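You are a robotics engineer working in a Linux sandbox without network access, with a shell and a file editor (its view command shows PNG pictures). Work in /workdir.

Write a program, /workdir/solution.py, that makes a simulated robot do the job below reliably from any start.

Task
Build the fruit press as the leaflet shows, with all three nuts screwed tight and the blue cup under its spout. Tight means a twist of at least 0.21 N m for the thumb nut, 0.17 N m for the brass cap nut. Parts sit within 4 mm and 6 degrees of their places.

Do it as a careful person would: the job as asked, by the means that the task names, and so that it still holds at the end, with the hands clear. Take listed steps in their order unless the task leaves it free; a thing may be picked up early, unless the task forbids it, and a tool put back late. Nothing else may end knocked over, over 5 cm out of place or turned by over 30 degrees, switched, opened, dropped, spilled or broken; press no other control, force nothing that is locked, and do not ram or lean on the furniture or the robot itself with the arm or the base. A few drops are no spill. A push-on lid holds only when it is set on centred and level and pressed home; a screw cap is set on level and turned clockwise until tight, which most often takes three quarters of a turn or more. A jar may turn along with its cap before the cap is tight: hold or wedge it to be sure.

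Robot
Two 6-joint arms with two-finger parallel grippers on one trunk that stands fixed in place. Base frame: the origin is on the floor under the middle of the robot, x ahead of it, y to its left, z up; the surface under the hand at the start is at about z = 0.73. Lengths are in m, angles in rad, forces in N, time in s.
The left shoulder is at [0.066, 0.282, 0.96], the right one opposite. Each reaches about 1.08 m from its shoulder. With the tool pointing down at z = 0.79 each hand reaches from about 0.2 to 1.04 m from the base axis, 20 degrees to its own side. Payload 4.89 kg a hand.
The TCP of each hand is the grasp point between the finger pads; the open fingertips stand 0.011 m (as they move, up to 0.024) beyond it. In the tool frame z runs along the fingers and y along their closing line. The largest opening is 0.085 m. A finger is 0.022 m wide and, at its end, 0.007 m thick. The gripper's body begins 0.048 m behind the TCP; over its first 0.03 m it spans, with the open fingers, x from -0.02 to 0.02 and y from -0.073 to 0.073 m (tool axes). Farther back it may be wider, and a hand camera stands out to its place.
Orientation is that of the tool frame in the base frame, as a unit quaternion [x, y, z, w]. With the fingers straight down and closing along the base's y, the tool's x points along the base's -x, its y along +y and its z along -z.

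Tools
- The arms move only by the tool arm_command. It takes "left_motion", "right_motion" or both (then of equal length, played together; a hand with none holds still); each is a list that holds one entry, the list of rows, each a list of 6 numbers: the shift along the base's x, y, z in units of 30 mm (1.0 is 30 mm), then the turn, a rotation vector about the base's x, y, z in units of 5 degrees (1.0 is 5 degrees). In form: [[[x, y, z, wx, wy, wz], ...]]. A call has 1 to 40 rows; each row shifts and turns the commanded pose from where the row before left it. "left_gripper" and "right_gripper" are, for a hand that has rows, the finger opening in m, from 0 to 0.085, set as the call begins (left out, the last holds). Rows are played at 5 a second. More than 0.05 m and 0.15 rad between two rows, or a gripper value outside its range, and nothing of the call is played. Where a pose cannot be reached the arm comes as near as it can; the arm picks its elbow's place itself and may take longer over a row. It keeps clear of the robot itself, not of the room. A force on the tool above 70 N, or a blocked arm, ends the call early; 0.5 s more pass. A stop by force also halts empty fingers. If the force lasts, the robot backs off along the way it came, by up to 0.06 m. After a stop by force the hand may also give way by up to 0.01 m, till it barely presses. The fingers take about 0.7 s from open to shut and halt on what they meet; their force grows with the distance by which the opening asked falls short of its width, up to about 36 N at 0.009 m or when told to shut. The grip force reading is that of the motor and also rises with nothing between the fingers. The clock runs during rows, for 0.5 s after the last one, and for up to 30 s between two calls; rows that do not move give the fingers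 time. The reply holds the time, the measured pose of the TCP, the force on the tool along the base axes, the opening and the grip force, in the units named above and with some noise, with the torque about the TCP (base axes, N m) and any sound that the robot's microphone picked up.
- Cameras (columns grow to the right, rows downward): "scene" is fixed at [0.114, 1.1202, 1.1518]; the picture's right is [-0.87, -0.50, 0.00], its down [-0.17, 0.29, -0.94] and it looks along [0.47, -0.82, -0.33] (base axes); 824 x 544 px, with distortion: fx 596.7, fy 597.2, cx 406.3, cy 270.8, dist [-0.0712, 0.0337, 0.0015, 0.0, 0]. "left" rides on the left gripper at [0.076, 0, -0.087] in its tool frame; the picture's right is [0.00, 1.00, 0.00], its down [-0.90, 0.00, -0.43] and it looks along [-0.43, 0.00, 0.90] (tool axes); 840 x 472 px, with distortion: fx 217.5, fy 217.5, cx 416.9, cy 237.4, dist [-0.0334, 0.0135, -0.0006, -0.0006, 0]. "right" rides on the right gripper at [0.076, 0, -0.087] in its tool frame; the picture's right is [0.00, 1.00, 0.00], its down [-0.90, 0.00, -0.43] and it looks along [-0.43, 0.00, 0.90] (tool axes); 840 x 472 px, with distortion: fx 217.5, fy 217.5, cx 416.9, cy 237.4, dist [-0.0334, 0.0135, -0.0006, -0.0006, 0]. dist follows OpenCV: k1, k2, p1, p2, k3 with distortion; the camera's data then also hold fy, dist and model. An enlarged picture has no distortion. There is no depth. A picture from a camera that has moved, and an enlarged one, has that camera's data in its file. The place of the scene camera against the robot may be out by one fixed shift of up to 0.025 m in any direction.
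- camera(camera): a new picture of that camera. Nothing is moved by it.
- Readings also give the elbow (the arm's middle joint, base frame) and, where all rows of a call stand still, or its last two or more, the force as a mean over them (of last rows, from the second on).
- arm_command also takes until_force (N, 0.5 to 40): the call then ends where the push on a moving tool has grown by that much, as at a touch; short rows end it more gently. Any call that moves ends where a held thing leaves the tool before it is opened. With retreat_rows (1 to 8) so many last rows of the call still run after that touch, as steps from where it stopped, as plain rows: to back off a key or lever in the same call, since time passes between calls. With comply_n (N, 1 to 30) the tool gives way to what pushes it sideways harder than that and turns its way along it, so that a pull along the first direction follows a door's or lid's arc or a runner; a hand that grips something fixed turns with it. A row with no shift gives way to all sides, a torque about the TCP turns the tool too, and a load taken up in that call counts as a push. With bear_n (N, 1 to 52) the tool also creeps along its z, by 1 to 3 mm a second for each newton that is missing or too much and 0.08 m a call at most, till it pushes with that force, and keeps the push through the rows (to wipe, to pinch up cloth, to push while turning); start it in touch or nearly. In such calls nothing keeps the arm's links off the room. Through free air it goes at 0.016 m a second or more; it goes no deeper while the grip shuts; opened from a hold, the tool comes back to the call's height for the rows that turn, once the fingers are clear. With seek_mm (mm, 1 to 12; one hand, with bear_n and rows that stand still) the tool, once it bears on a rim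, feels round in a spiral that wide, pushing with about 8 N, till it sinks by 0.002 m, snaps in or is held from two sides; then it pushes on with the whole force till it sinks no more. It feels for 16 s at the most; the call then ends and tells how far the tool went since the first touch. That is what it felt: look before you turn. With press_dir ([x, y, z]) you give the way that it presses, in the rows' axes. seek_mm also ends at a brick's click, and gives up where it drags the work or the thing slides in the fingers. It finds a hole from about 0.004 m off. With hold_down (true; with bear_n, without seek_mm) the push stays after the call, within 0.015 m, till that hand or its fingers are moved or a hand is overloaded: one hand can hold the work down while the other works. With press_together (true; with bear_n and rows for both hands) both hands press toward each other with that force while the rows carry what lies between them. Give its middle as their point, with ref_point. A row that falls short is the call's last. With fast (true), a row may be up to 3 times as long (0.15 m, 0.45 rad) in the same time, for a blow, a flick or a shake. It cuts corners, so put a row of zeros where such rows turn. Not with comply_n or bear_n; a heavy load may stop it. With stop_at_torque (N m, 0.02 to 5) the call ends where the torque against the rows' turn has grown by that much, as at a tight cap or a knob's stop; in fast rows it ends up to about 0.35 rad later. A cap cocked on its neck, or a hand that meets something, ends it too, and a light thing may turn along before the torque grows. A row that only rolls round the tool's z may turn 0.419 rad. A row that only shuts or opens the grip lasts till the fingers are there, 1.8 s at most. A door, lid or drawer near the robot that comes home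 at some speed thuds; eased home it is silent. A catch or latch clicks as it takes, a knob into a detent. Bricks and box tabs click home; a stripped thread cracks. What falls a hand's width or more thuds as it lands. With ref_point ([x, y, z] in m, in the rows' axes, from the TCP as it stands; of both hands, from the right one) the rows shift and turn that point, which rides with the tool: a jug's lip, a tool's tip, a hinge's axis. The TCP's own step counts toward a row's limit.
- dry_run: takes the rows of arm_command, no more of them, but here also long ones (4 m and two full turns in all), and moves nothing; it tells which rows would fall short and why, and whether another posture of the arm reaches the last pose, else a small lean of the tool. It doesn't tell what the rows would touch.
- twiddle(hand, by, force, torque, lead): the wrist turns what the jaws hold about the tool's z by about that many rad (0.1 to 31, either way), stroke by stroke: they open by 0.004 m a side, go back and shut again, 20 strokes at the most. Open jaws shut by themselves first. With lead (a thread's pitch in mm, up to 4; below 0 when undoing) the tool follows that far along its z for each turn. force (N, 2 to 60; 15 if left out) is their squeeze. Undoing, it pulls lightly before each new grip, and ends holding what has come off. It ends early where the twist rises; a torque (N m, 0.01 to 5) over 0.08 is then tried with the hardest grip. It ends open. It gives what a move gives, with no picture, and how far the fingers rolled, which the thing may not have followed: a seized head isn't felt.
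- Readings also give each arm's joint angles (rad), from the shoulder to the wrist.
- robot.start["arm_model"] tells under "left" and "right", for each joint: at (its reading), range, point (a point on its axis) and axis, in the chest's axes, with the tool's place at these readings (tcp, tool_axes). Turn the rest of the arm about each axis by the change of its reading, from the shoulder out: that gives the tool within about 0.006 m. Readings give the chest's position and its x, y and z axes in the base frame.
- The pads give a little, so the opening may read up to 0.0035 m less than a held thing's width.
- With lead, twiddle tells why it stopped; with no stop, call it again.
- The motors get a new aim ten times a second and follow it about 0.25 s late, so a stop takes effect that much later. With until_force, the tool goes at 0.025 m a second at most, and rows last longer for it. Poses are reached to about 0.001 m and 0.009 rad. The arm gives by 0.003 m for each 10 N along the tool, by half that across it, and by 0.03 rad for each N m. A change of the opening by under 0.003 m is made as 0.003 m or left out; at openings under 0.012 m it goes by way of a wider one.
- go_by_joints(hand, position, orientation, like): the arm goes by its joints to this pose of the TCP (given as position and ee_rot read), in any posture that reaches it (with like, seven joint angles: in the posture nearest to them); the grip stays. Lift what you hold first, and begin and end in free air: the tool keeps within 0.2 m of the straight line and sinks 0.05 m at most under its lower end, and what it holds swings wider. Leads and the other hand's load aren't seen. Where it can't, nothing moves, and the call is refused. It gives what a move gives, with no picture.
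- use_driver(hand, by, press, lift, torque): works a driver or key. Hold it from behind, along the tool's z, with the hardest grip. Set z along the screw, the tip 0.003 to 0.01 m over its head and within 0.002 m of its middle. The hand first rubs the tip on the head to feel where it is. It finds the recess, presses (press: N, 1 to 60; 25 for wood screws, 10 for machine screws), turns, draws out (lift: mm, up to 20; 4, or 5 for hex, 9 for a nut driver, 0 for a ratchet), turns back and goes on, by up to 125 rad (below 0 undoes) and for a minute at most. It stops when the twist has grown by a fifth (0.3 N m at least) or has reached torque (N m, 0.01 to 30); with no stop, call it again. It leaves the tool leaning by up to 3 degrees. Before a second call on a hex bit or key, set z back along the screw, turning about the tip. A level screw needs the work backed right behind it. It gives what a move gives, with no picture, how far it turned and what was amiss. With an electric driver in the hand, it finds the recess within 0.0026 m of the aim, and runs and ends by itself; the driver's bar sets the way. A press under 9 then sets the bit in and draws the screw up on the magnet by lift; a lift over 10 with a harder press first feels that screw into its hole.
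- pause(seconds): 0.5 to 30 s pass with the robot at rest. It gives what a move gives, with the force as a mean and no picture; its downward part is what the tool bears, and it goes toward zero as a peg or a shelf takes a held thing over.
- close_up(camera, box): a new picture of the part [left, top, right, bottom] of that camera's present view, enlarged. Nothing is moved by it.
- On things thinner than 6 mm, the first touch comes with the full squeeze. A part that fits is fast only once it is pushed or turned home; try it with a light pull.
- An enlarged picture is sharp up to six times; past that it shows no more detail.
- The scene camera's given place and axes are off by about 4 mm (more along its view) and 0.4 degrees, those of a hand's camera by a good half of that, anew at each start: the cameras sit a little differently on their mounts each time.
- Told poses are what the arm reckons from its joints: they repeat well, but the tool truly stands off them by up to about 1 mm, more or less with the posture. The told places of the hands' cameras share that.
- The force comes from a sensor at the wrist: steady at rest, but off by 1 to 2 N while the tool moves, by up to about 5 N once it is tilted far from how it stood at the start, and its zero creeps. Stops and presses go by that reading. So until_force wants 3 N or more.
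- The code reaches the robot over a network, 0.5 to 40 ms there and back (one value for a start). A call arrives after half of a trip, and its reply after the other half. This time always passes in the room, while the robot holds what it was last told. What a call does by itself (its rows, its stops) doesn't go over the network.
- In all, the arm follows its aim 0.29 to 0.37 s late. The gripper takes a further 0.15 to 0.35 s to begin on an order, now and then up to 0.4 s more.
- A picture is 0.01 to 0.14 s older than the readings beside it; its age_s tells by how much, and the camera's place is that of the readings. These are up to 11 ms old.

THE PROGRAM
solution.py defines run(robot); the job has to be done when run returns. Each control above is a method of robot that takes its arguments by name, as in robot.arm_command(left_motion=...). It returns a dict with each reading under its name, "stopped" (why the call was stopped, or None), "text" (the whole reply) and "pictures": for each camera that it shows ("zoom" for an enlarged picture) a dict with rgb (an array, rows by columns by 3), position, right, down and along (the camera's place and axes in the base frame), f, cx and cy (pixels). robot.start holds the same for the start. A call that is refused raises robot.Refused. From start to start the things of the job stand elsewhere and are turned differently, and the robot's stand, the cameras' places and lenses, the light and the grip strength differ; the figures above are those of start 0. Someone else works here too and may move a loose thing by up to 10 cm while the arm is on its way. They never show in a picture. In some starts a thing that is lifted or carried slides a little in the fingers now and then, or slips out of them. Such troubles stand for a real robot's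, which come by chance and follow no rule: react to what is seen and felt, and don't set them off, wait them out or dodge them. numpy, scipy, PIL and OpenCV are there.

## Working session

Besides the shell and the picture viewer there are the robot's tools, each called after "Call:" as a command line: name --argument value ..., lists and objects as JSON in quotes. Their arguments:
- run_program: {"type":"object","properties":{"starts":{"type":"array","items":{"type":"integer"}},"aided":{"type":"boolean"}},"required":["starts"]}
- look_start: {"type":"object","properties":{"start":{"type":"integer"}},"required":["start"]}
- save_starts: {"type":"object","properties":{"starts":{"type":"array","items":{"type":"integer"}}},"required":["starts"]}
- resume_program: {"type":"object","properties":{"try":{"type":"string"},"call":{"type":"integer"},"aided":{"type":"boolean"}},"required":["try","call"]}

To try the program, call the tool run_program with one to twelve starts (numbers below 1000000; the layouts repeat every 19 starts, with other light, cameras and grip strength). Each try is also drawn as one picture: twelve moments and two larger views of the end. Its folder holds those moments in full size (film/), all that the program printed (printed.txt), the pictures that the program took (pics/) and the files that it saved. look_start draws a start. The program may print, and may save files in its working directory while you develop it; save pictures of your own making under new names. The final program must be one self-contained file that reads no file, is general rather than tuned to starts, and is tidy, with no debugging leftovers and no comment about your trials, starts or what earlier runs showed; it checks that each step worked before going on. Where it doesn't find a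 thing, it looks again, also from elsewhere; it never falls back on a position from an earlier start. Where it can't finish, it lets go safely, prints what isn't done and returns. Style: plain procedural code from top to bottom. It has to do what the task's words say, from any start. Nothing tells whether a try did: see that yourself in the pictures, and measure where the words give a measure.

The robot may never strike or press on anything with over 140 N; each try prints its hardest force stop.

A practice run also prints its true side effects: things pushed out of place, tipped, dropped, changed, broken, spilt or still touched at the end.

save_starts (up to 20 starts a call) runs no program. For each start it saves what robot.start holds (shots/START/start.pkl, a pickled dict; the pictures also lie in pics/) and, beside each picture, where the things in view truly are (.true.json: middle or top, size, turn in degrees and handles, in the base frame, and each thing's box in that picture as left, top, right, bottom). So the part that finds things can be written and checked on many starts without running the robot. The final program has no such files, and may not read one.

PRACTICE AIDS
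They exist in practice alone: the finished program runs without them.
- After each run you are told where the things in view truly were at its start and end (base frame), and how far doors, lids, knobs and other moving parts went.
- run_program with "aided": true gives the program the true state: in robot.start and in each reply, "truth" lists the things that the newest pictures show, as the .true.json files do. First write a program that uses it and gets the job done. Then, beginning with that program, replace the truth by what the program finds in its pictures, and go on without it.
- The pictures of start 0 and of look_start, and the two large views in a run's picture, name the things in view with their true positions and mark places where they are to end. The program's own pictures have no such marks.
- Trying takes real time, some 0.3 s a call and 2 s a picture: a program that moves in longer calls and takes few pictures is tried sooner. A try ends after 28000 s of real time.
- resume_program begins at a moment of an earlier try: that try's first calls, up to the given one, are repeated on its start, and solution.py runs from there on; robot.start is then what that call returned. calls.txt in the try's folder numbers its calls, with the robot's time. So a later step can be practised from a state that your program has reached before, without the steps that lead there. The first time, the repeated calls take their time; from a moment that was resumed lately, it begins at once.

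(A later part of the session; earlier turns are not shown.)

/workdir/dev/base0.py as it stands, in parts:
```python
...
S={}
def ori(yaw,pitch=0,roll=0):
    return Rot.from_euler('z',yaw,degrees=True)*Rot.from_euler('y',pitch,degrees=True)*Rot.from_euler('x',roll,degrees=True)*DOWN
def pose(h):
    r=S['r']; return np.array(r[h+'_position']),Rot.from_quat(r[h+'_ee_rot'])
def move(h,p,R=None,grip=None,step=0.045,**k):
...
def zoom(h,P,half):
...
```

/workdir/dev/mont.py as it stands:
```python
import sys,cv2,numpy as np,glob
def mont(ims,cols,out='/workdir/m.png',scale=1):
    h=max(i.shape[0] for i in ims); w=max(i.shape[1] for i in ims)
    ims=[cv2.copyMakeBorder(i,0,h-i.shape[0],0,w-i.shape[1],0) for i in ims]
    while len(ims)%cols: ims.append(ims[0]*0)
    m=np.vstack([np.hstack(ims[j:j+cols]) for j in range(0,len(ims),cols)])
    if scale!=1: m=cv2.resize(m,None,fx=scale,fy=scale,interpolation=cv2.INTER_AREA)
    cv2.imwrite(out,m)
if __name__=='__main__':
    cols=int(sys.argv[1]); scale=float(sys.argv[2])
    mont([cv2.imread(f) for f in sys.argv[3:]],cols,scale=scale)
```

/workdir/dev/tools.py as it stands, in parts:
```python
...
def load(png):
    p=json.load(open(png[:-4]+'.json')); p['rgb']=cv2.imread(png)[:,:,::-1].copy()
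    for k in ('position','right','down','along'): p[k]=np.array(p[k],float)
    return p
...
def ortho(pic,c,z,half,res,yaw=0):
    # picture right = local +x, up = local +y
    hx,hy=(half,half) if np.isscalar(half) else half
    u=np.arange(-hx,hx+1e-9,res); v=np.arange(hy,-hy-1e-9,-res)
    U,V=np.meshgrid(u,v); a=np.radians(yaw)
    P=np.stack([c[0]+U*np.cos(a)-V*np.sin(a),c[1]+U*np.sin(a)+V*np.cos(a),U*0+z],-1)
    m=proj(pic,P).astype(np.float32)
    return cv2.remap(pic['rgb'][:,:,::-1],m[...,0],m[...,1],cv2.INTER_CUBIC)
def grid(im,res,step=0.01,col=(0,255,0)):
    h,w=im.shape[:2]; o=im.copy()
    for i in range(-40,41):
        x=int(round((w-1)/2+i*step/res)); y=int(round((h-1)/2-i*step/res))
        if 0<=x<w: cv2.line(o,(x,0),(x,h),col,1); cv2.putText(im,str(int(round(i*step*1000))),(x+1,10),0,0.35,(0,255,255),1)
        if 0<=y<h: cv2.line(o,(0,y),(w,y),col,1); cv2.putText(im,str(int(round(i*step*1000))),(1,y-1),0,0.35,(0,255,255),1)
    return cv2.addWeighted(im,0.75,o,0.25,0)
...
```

View /workdir/m.png

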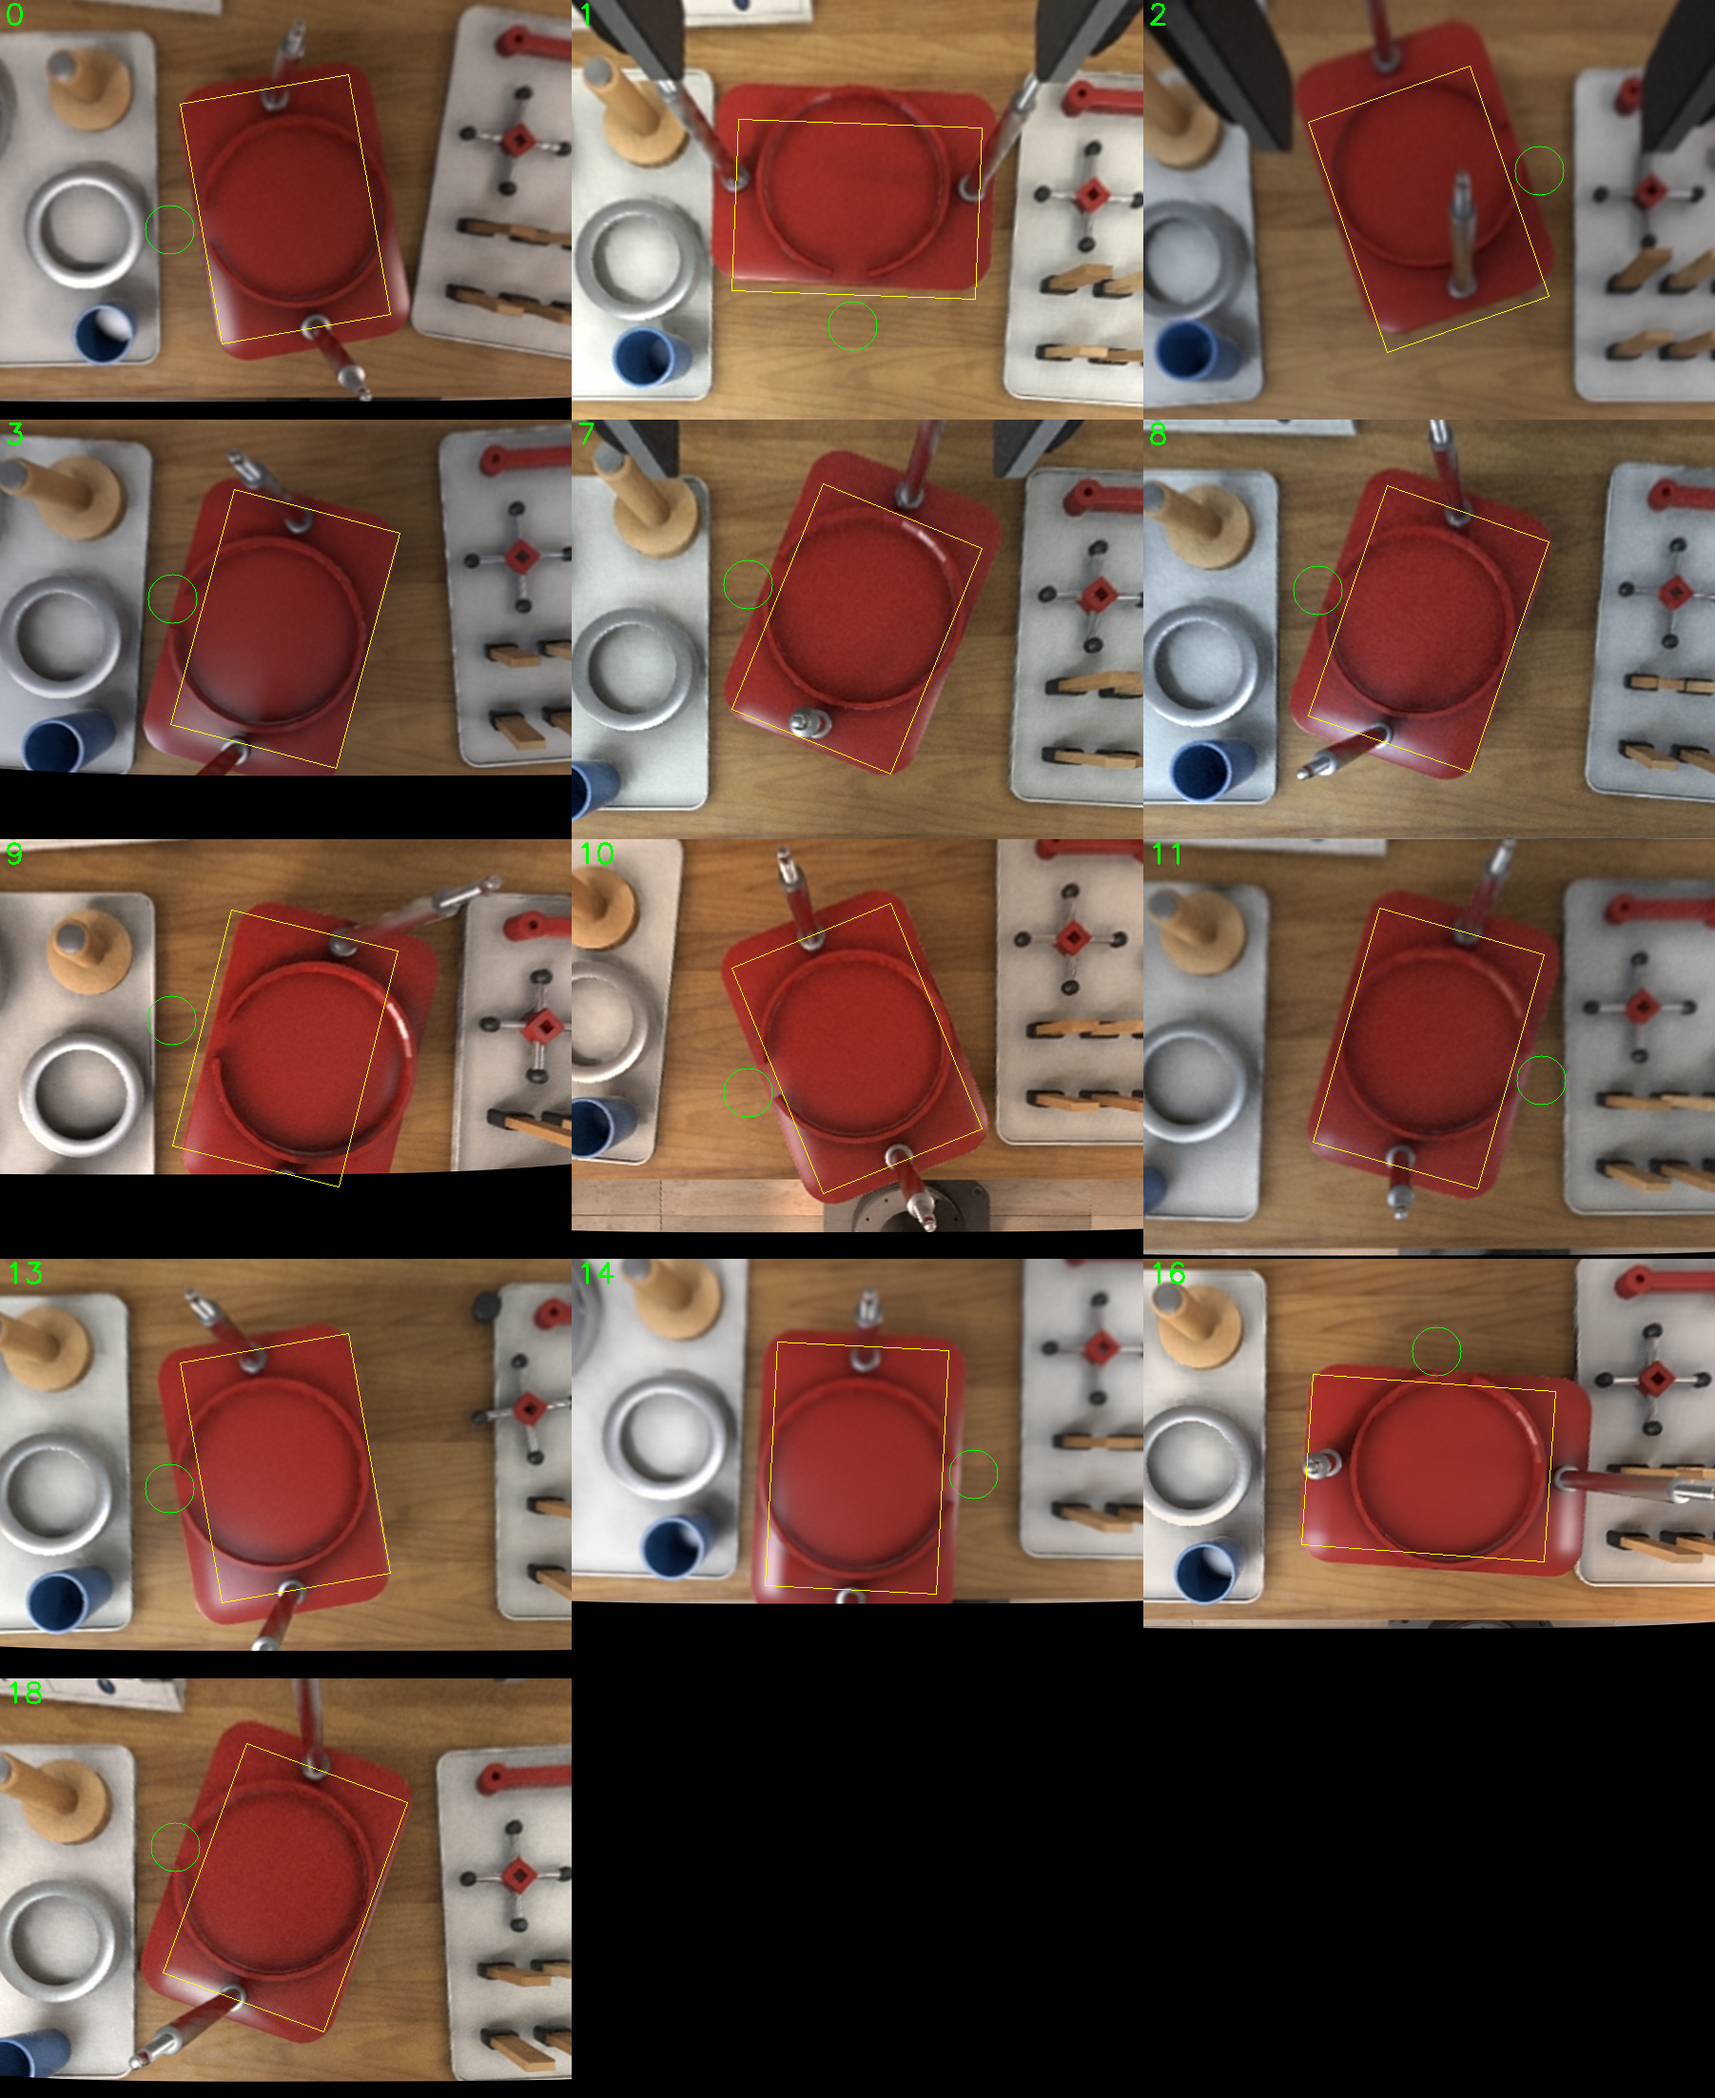

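```bash
cd /workdir; cat dev/base0.py > solution.py; cat >> solution.py <<'E'
def view(h,P,off,yaw,half,name,pitch=0,z=1.0):
    R=ori(yaw,pitch); M=R.as_matrix()
    a=np.radians(yaw)
    cam=np.array([P[0]-off*np.sin(a),P[1]+off*np.cos(a),0])
    p=cam-M@[0.076,0,-0.087]; p[2]=z
    move(h,p,R)
    return shot(h,P,half,name)
def shot(h,P,half,name):
    z=zoom(h,P,half); z['tcp']=pose(h)[0]; z['hand']=h; z['name']=name
    S['D'].append(z)
def run(robot):
    S['robot']=robot; S['r']=robot.start; S['D']=[]
    L=dict(stand=([0.53,0.25,0.81],130),pan=([0.585,0.657,0.745],90),floor=([0.435,0.663,0.745],55),hoop=([0.521,0.494,0.745],55),plunger=([0.664,0.498,0.775],50),cup=([0.406,0.487,0.76],42))
    for yaw in (0,90,165,-90):
        if yaw==-90: move('left',[0.55,0.45,1.05],ori(40))
        for n,(P,half) in L.items():
            off=0 if yaw in(0,165) else (0.22 if yaw==90 else 0.1)
            view('left',P,off,yaw,half*(1.25 if off>0.2 else 1),n,z=1.0)
            if n=='stand':
                shot('left',[0.534,0.354,0.93],40,'post'); shot('left',[0.526,0.146,0.93],40,'post')
    move('left',[0.5,0.6,1.1],ori(0))
    robot.camera(camera='right')
    L=dict(bar=([0.68,-0.065,0.76],85),wheel=([0.595,0.02,0.745],50),nuts=([0.57,-0.13,0.745],60),staves=([0.455,-0.065,0.79],75))
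    for yaw in (0,90,165,-90):
        if yaw==-90: move('right',[0.55,-0.15,1.05],ori(40))
        for n,(P,half) in L.items():
            off=0 if yaw in(0,165) else (0.2 if yaw==90 else -0.1)
            view('right',P,off,yaw,half*(1.25 if off>0.15 else 1),n,z=0.95 if n!='wheel' else 0.99)
    # level views
    move('right',[0.55,-0.25,1.0],ori(0))
    move('right',[0.60,-0.30,0.80],ori(0,-30))
    shot('right',[0.68,-0.065,0.77],120,'bar')
    move('right',[0.66,-0.34,0.79],ori(90,-35))
    shot('right',[0.68,-0.065,0.78],50,'bar')
    shot('right',[0.57,-0.13,0.745],50,'nuts')
    shot('right',[0.53,0.25,0.84],70,'stand')
    shot('right',[0.526,0.146,0.94],40,'post')
    shot('right',[0.49,-0.177,0.78],70,'staves')
    move('right',[0.66,-0.34,1.0],ori(90,-35))
    move('left',[0.72,0.52,0.99],ori(0,-15))
    shot('left',[0.845,0.44,0.755],40,'leaflet')
    pickle.dump(S['D'],open('D.pkl','wb'))
E
```

```text
(no output)
```

Call:
run_program --starts '[17]'

```text
start 17: the program ran to its end; ended at 110 s after 104 calls; force stops 0; side effects: none; picture: runs/006_start17/film.png
truly, at the start (base frame, m): fruit press stand middle [0.53, 0.25, 0.846], turned -92.0 degrees; tasting cup middle [0.406, 0.487, 0.762], turned -6.0 degrees; juice pan middle [0.606, 0.657, 0.746], turned -86.0 degrees; basket floor middle [0.435, 0.663, 0.745], turned -86.0 degrees; wooden stave middle [0.42, 0.047, 0.779], turned -90.0 degrees; wooden stave middle [0.42, -0.009, 0.779], turned -90.0 degrees; wooden stave middle [0.42, -0.065, 0.779], turned -90.0 degrees; wooden stave middle [0.42, -0.121, 0.779], turned -90.0 degrees; wooden stave middle [0.42, -0.177, 0.779], turned -90.0 degrees; wooden stave middle [0.49, 0.047, 0.779], turned -90.0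 degrees; wooden stave middle [0.49, -0.009, 0.779], turned -90.0 degrees; wooden stave middle [0.49, -0.065, 0.779], turned -90.0 degrees; wooden stave middle [0.49, -0.121, 0.779], turned -90.0 degrees; wooden stave middle [0.49, -0.177, 0.779], turned -90.0 degrees; basket hoop middle [0.521, 0.494, 0.745], turned -86.0 degrees; press plunger middle [0.664, 0.498, 0.78], turned -86.0 degrees
truly, at the end (base frame, m): fruit press stand middle [0.53, 0.25, 0.846], turned -92.0 degrees; tasting cup middle [0.406, 0.487, 0.762], turned -6.0 degrees; juice pan middle [0.606, 0.657, 0.746], turned -86.0 degrees; basket floor middle [0.435, 0.663, 0.745], turned -86.0 degrees; wooden stave middle [0.42, 0.047, 0.779], turned -90.0 degrees; wooden stave middle [0.42, -0.009, 0.779], turned -90.0 degrees; wooden stave middle [0.42, -0.065, 0.779], turned -90.0 degrees; wooden stave middle [0.42, -0.121, 0.779], turned -90.0 degrees; wooden stave middle [0.42, -0.177, 0.779], turned -90.0 degrees; wooden stave middle [0.49, 0.047, 0.779], turned -90.0 degrees; wooden stave middle [0.49, -0.009, 0.779], turned -90.0 degrees; wooden stave middle [0.49, -0.065, 0.779], turned -90.0 degrees; wooden stave middle [0.49, -0.121, 0.779], turned -90.0 degrees; wooden stave middle [0.49, -0.177, 0.779], turned -90.0 degrees; basket hoop middle [0.521, 0.494, 0.745], turned -86.0 degrees; press plunger middle [0.664, 0.498, 0.78], turned -86.0 degrees
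 0.7 -0.1 -0.5] [0. 0. 0.] None [] 63.7 0.71
zoom [327, 83, 505, 183] 1007.9
move right [ 0.646 -0.13   0.95 ] err [-0.3 -0.5  0.2] [0. 0. 0.] None [] 65.4 0.82
zoom [310, 74, 524, 194] 839.0
move right [ 0.531 -0.065  0.95 ] err [ 0.2 -0.7 -0.3] [0. 0. 0.] None [] 66.9 0.81
zoom [284, 59, 551, 209] 671.2
move right [0.48  0.011 0.95 ] err [ 0.3  0.2 -0.3] [-1.4 -4.2 -1.4] None [] 70.4 1.76
zoom [58, 29, 436, 242] 475.5
move right [0.395 0.096 0.99 ] err [ 0.6 -0.   0. ] [ 1.4  4.2 -2.8] None [] 71.9 0.79
zoom [162, 73, 384, 198] 806.7
move right [ 0.37  -0.054  0.95 ] err [-0.4  0.2 -0.1] [-4.2  1.4  5.7] None [] 73.6 0.76
zoom [120, 60, 387, 210] 673.5
move right [0.255 0.011 0.95 ] err [-0.4 -0.  -0.6] [ 1.4 -4.2 -2.8] None [] 75.1 0.66
zoom [59, 42, 392, 229] 541.2
move right [ 0.6066 -0.0453  0.95  ] err [ 0.51 -0.27  0.9 ] [2.8 5.7 1.2] None [] 78.2 1.55
zoom [265, 48, 568, 218] 591.1
move right [0.5216 0.0397 0.99  ] err [0.21 0.33 0.  ] [-8.2 -0.9  1.2] None [] 79.7 0.77
zoom [326, 85, 504, 185] 1009.0
move right [ 0.4966 -0.1103  0.95  ] err [-0.49  0.33 -0.1 ] [ 5.4 -4.8  0.9] None [] 81.4 0.89
zoom [311, 74, 524, 194] 839.9
move right [ 0.3816 -0.0453  0.95  ] err [ 0.21 -0.17  0.2 ] [ 0.5  4.  -1.1] None [] 82.9 0.79
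zoom [283, 58, 550, 208] 671.2
move right [ 0.55 -0.15  1.05] err [0.4 0.9 0.2] [ 3.1  3.2 -4. ] None [] 87.2 2.23
move right [ 0.58  -0.141  0.95 ] err [-1.1 -0.7 -0.2] [4.2 7.1 1.4] None [] 91.7 2.51
zoom [354, 50, 656, 220] 592.2
move right [ 0.495 -0.056  0.99 ] err [-0.1  0.2  0.2] [-1.4  4.2  2.8] None [] 93.2 0.73
zoom [400, 84, 578, 184] 1002.1
move right [ 0.47  -0.206  0.95 ] err [ 0.1  0.  -1. ] [ 2.8 -2.8  1.4] None [] 94.9 0.79
zoom [391, 75, 604, 195] 837.9
move right [ 0.355 -0.141  0.95 ] err [-0.1 -0.5 -0.1] [ 0.  -5.7 -7.1] None [] 96.5 0.8
zoom [378, 58, 645, 208] 669.9
move right [ 0.55 -0.25  1.  ] err [0.  0.6 1.4] [-4.  0. -4.] None [] 100.0 1.97
move right [ 0.6 -0.3  0.8] err [ 0.4  0.3 -0.1] [-1.  -2.2  3.9] None [] 101.8 1.25
zoom [412, 174, 840, 414] 421.0
move right [ 0.66 -0.34  0.79] err [-0.7  0.3 -1. ] [ 0.9 -1.3  4. ] None [] 105.3 1.99
zoom [314, 283, 492, 383] 1007.0
zoom [388, 253, 566, 353] 1007.7
zoom [337, 298, 586, 438] 715.0
zoom [406, 383, 548, 463] 1240.3
zoom [432, 253, 681, 393] 717.0
move right [ 0.66 -0.34  1.  ] err [ 0.1 -0.6 -0.1] [-0.5 -2.8 -5.3] None [] 107.6 1.22
move left [0.72 0.52 0.99] err [ 0.4 -0.6  0.3] [-2.8  0.9  5.7] None [] 109.7 1.24
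zoom [299, 181, 441, 261] 1276.3
```

```bash
cd /workdir; cp runs/006_start17/D.pkl dev/D17.pkl; python3 - <<'E'
import sys; sys.path.insert(0,'/workdir/dev')
from tools import *
D=pickle.load(open('dev/D17.pkl','rb'))
print([(i,d['name']) for i,d in enumerate(D)])
mont([d['rgb'][:,:,::-1] for d in D[-6:]],2)
E
```

```text
[(0, 'stand'), (1, 'post'), (2, 'post'), (3, 'pan'), (4, 'floor'), (5, 'hoop'), (6, 'plunger'), (7, 'cup'), (8, 'stand'), (9, 'post'), (10, 'post'), (11, 'pan'), (12, 'floor'), (13, 'hoop'), (14, 'plunger'), (15, 'cup'), (16, 'stand'), (17, 'post'), (18, 'post'), (19, 'pan'), (20, 'floor'), (21, 'hoop'), (22, 'plunger'), (23, 'cup'), (24, 'stand'), (25, 'post'), (26, 'post'), (27, 'pan'), (28, 'floor'), (29, 'hoop'), (30, 'plunger'), (31, 'cup'), (32, 'bar'), (33, 'wheel'), (34, 'nuts'), (35, 'staves'), (36, 'bar'), (37, 'wheel'), (38, 'nuts'), (39, 'staves'), (40, 'bar'), (41, 'wheel'), (42, 'nuts'), (43, 'staves'), (44, 'bar'), (45, 'wheel'), (46, 'nuts'), (47, 'staves'), (48, 'bar'), (49, 'bar'), (50, 'nuts'), (51, 'stand'), (52, 'post'), (53, 'staves'), (54, 'leaflet')]
```

View /workdir/m.png

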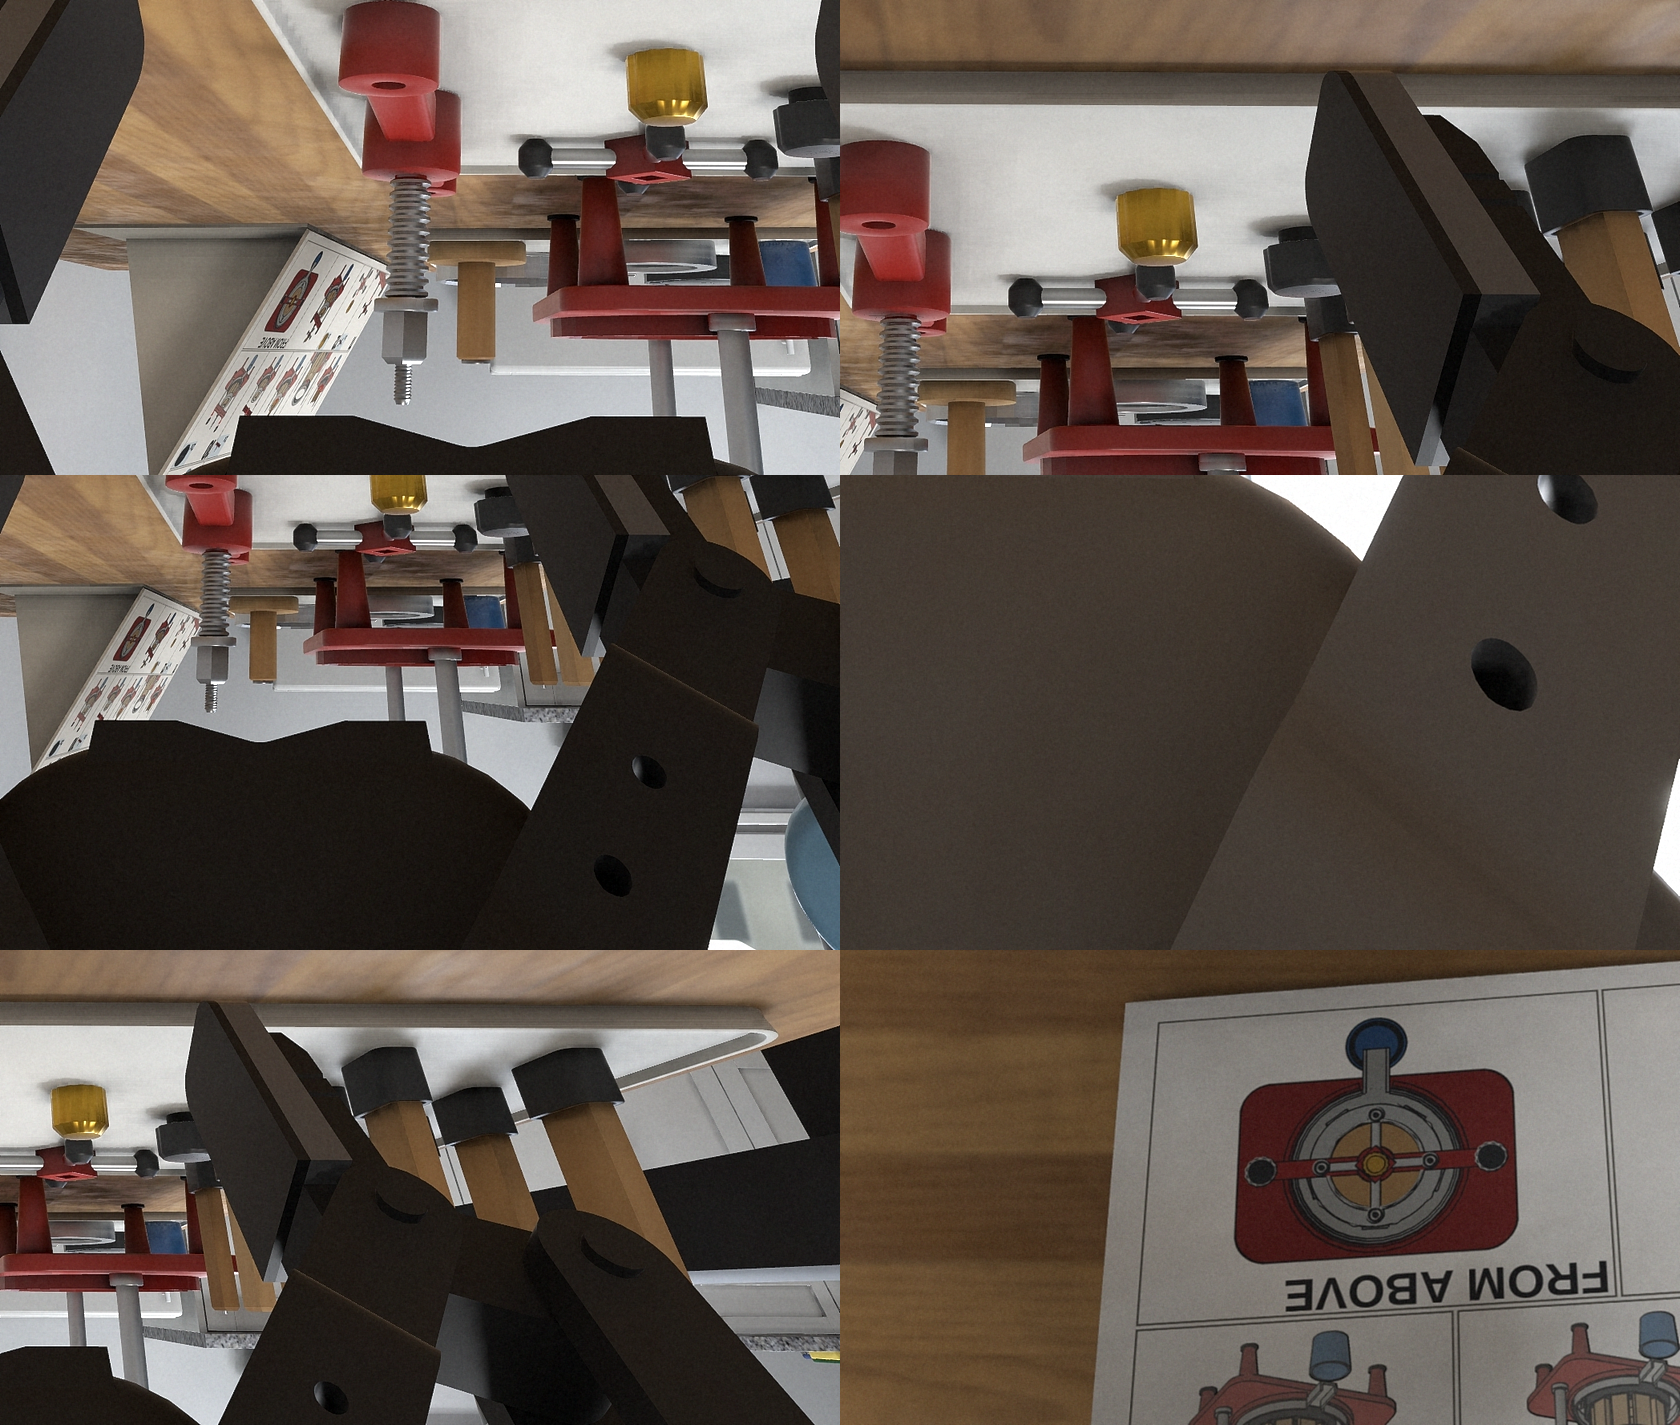

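```bash
cd /workdir; python3 - <<'E'
import sys; sys.path.insert(0,'/workdir/dev')
from tools import *
D=pickle.load(open('dev/D17.pkl','rb'))
ims=[]
def o(i,c,z,half,yaw,gain=1,res=None):
    res=res or half/300
    im=ortho(D[i],c,z,half,res,yaw)
    im=np.clip(255*(im/255.)**gain,0,255).astype(np.uint8)
    ims.append(grid(im,res,0.01 if half<0.11 else 0.02))
o(0,(0.53,0.25),0.794,0.15,-92)
o(3,(0.585,0.6555),0.757,0.1,-86)
o(4,(0.435,0.663),0.756,0.07,-86,0.5)
o(5,(0.521,0.494),0.755,0.07,-86)
o(33,(0.595,0.02),0.749,0.07,-90)
o(32,(0.68,-0.065),0.755,0.125,-90)
mont(ims,3)
E
```

```text
(no output)
```

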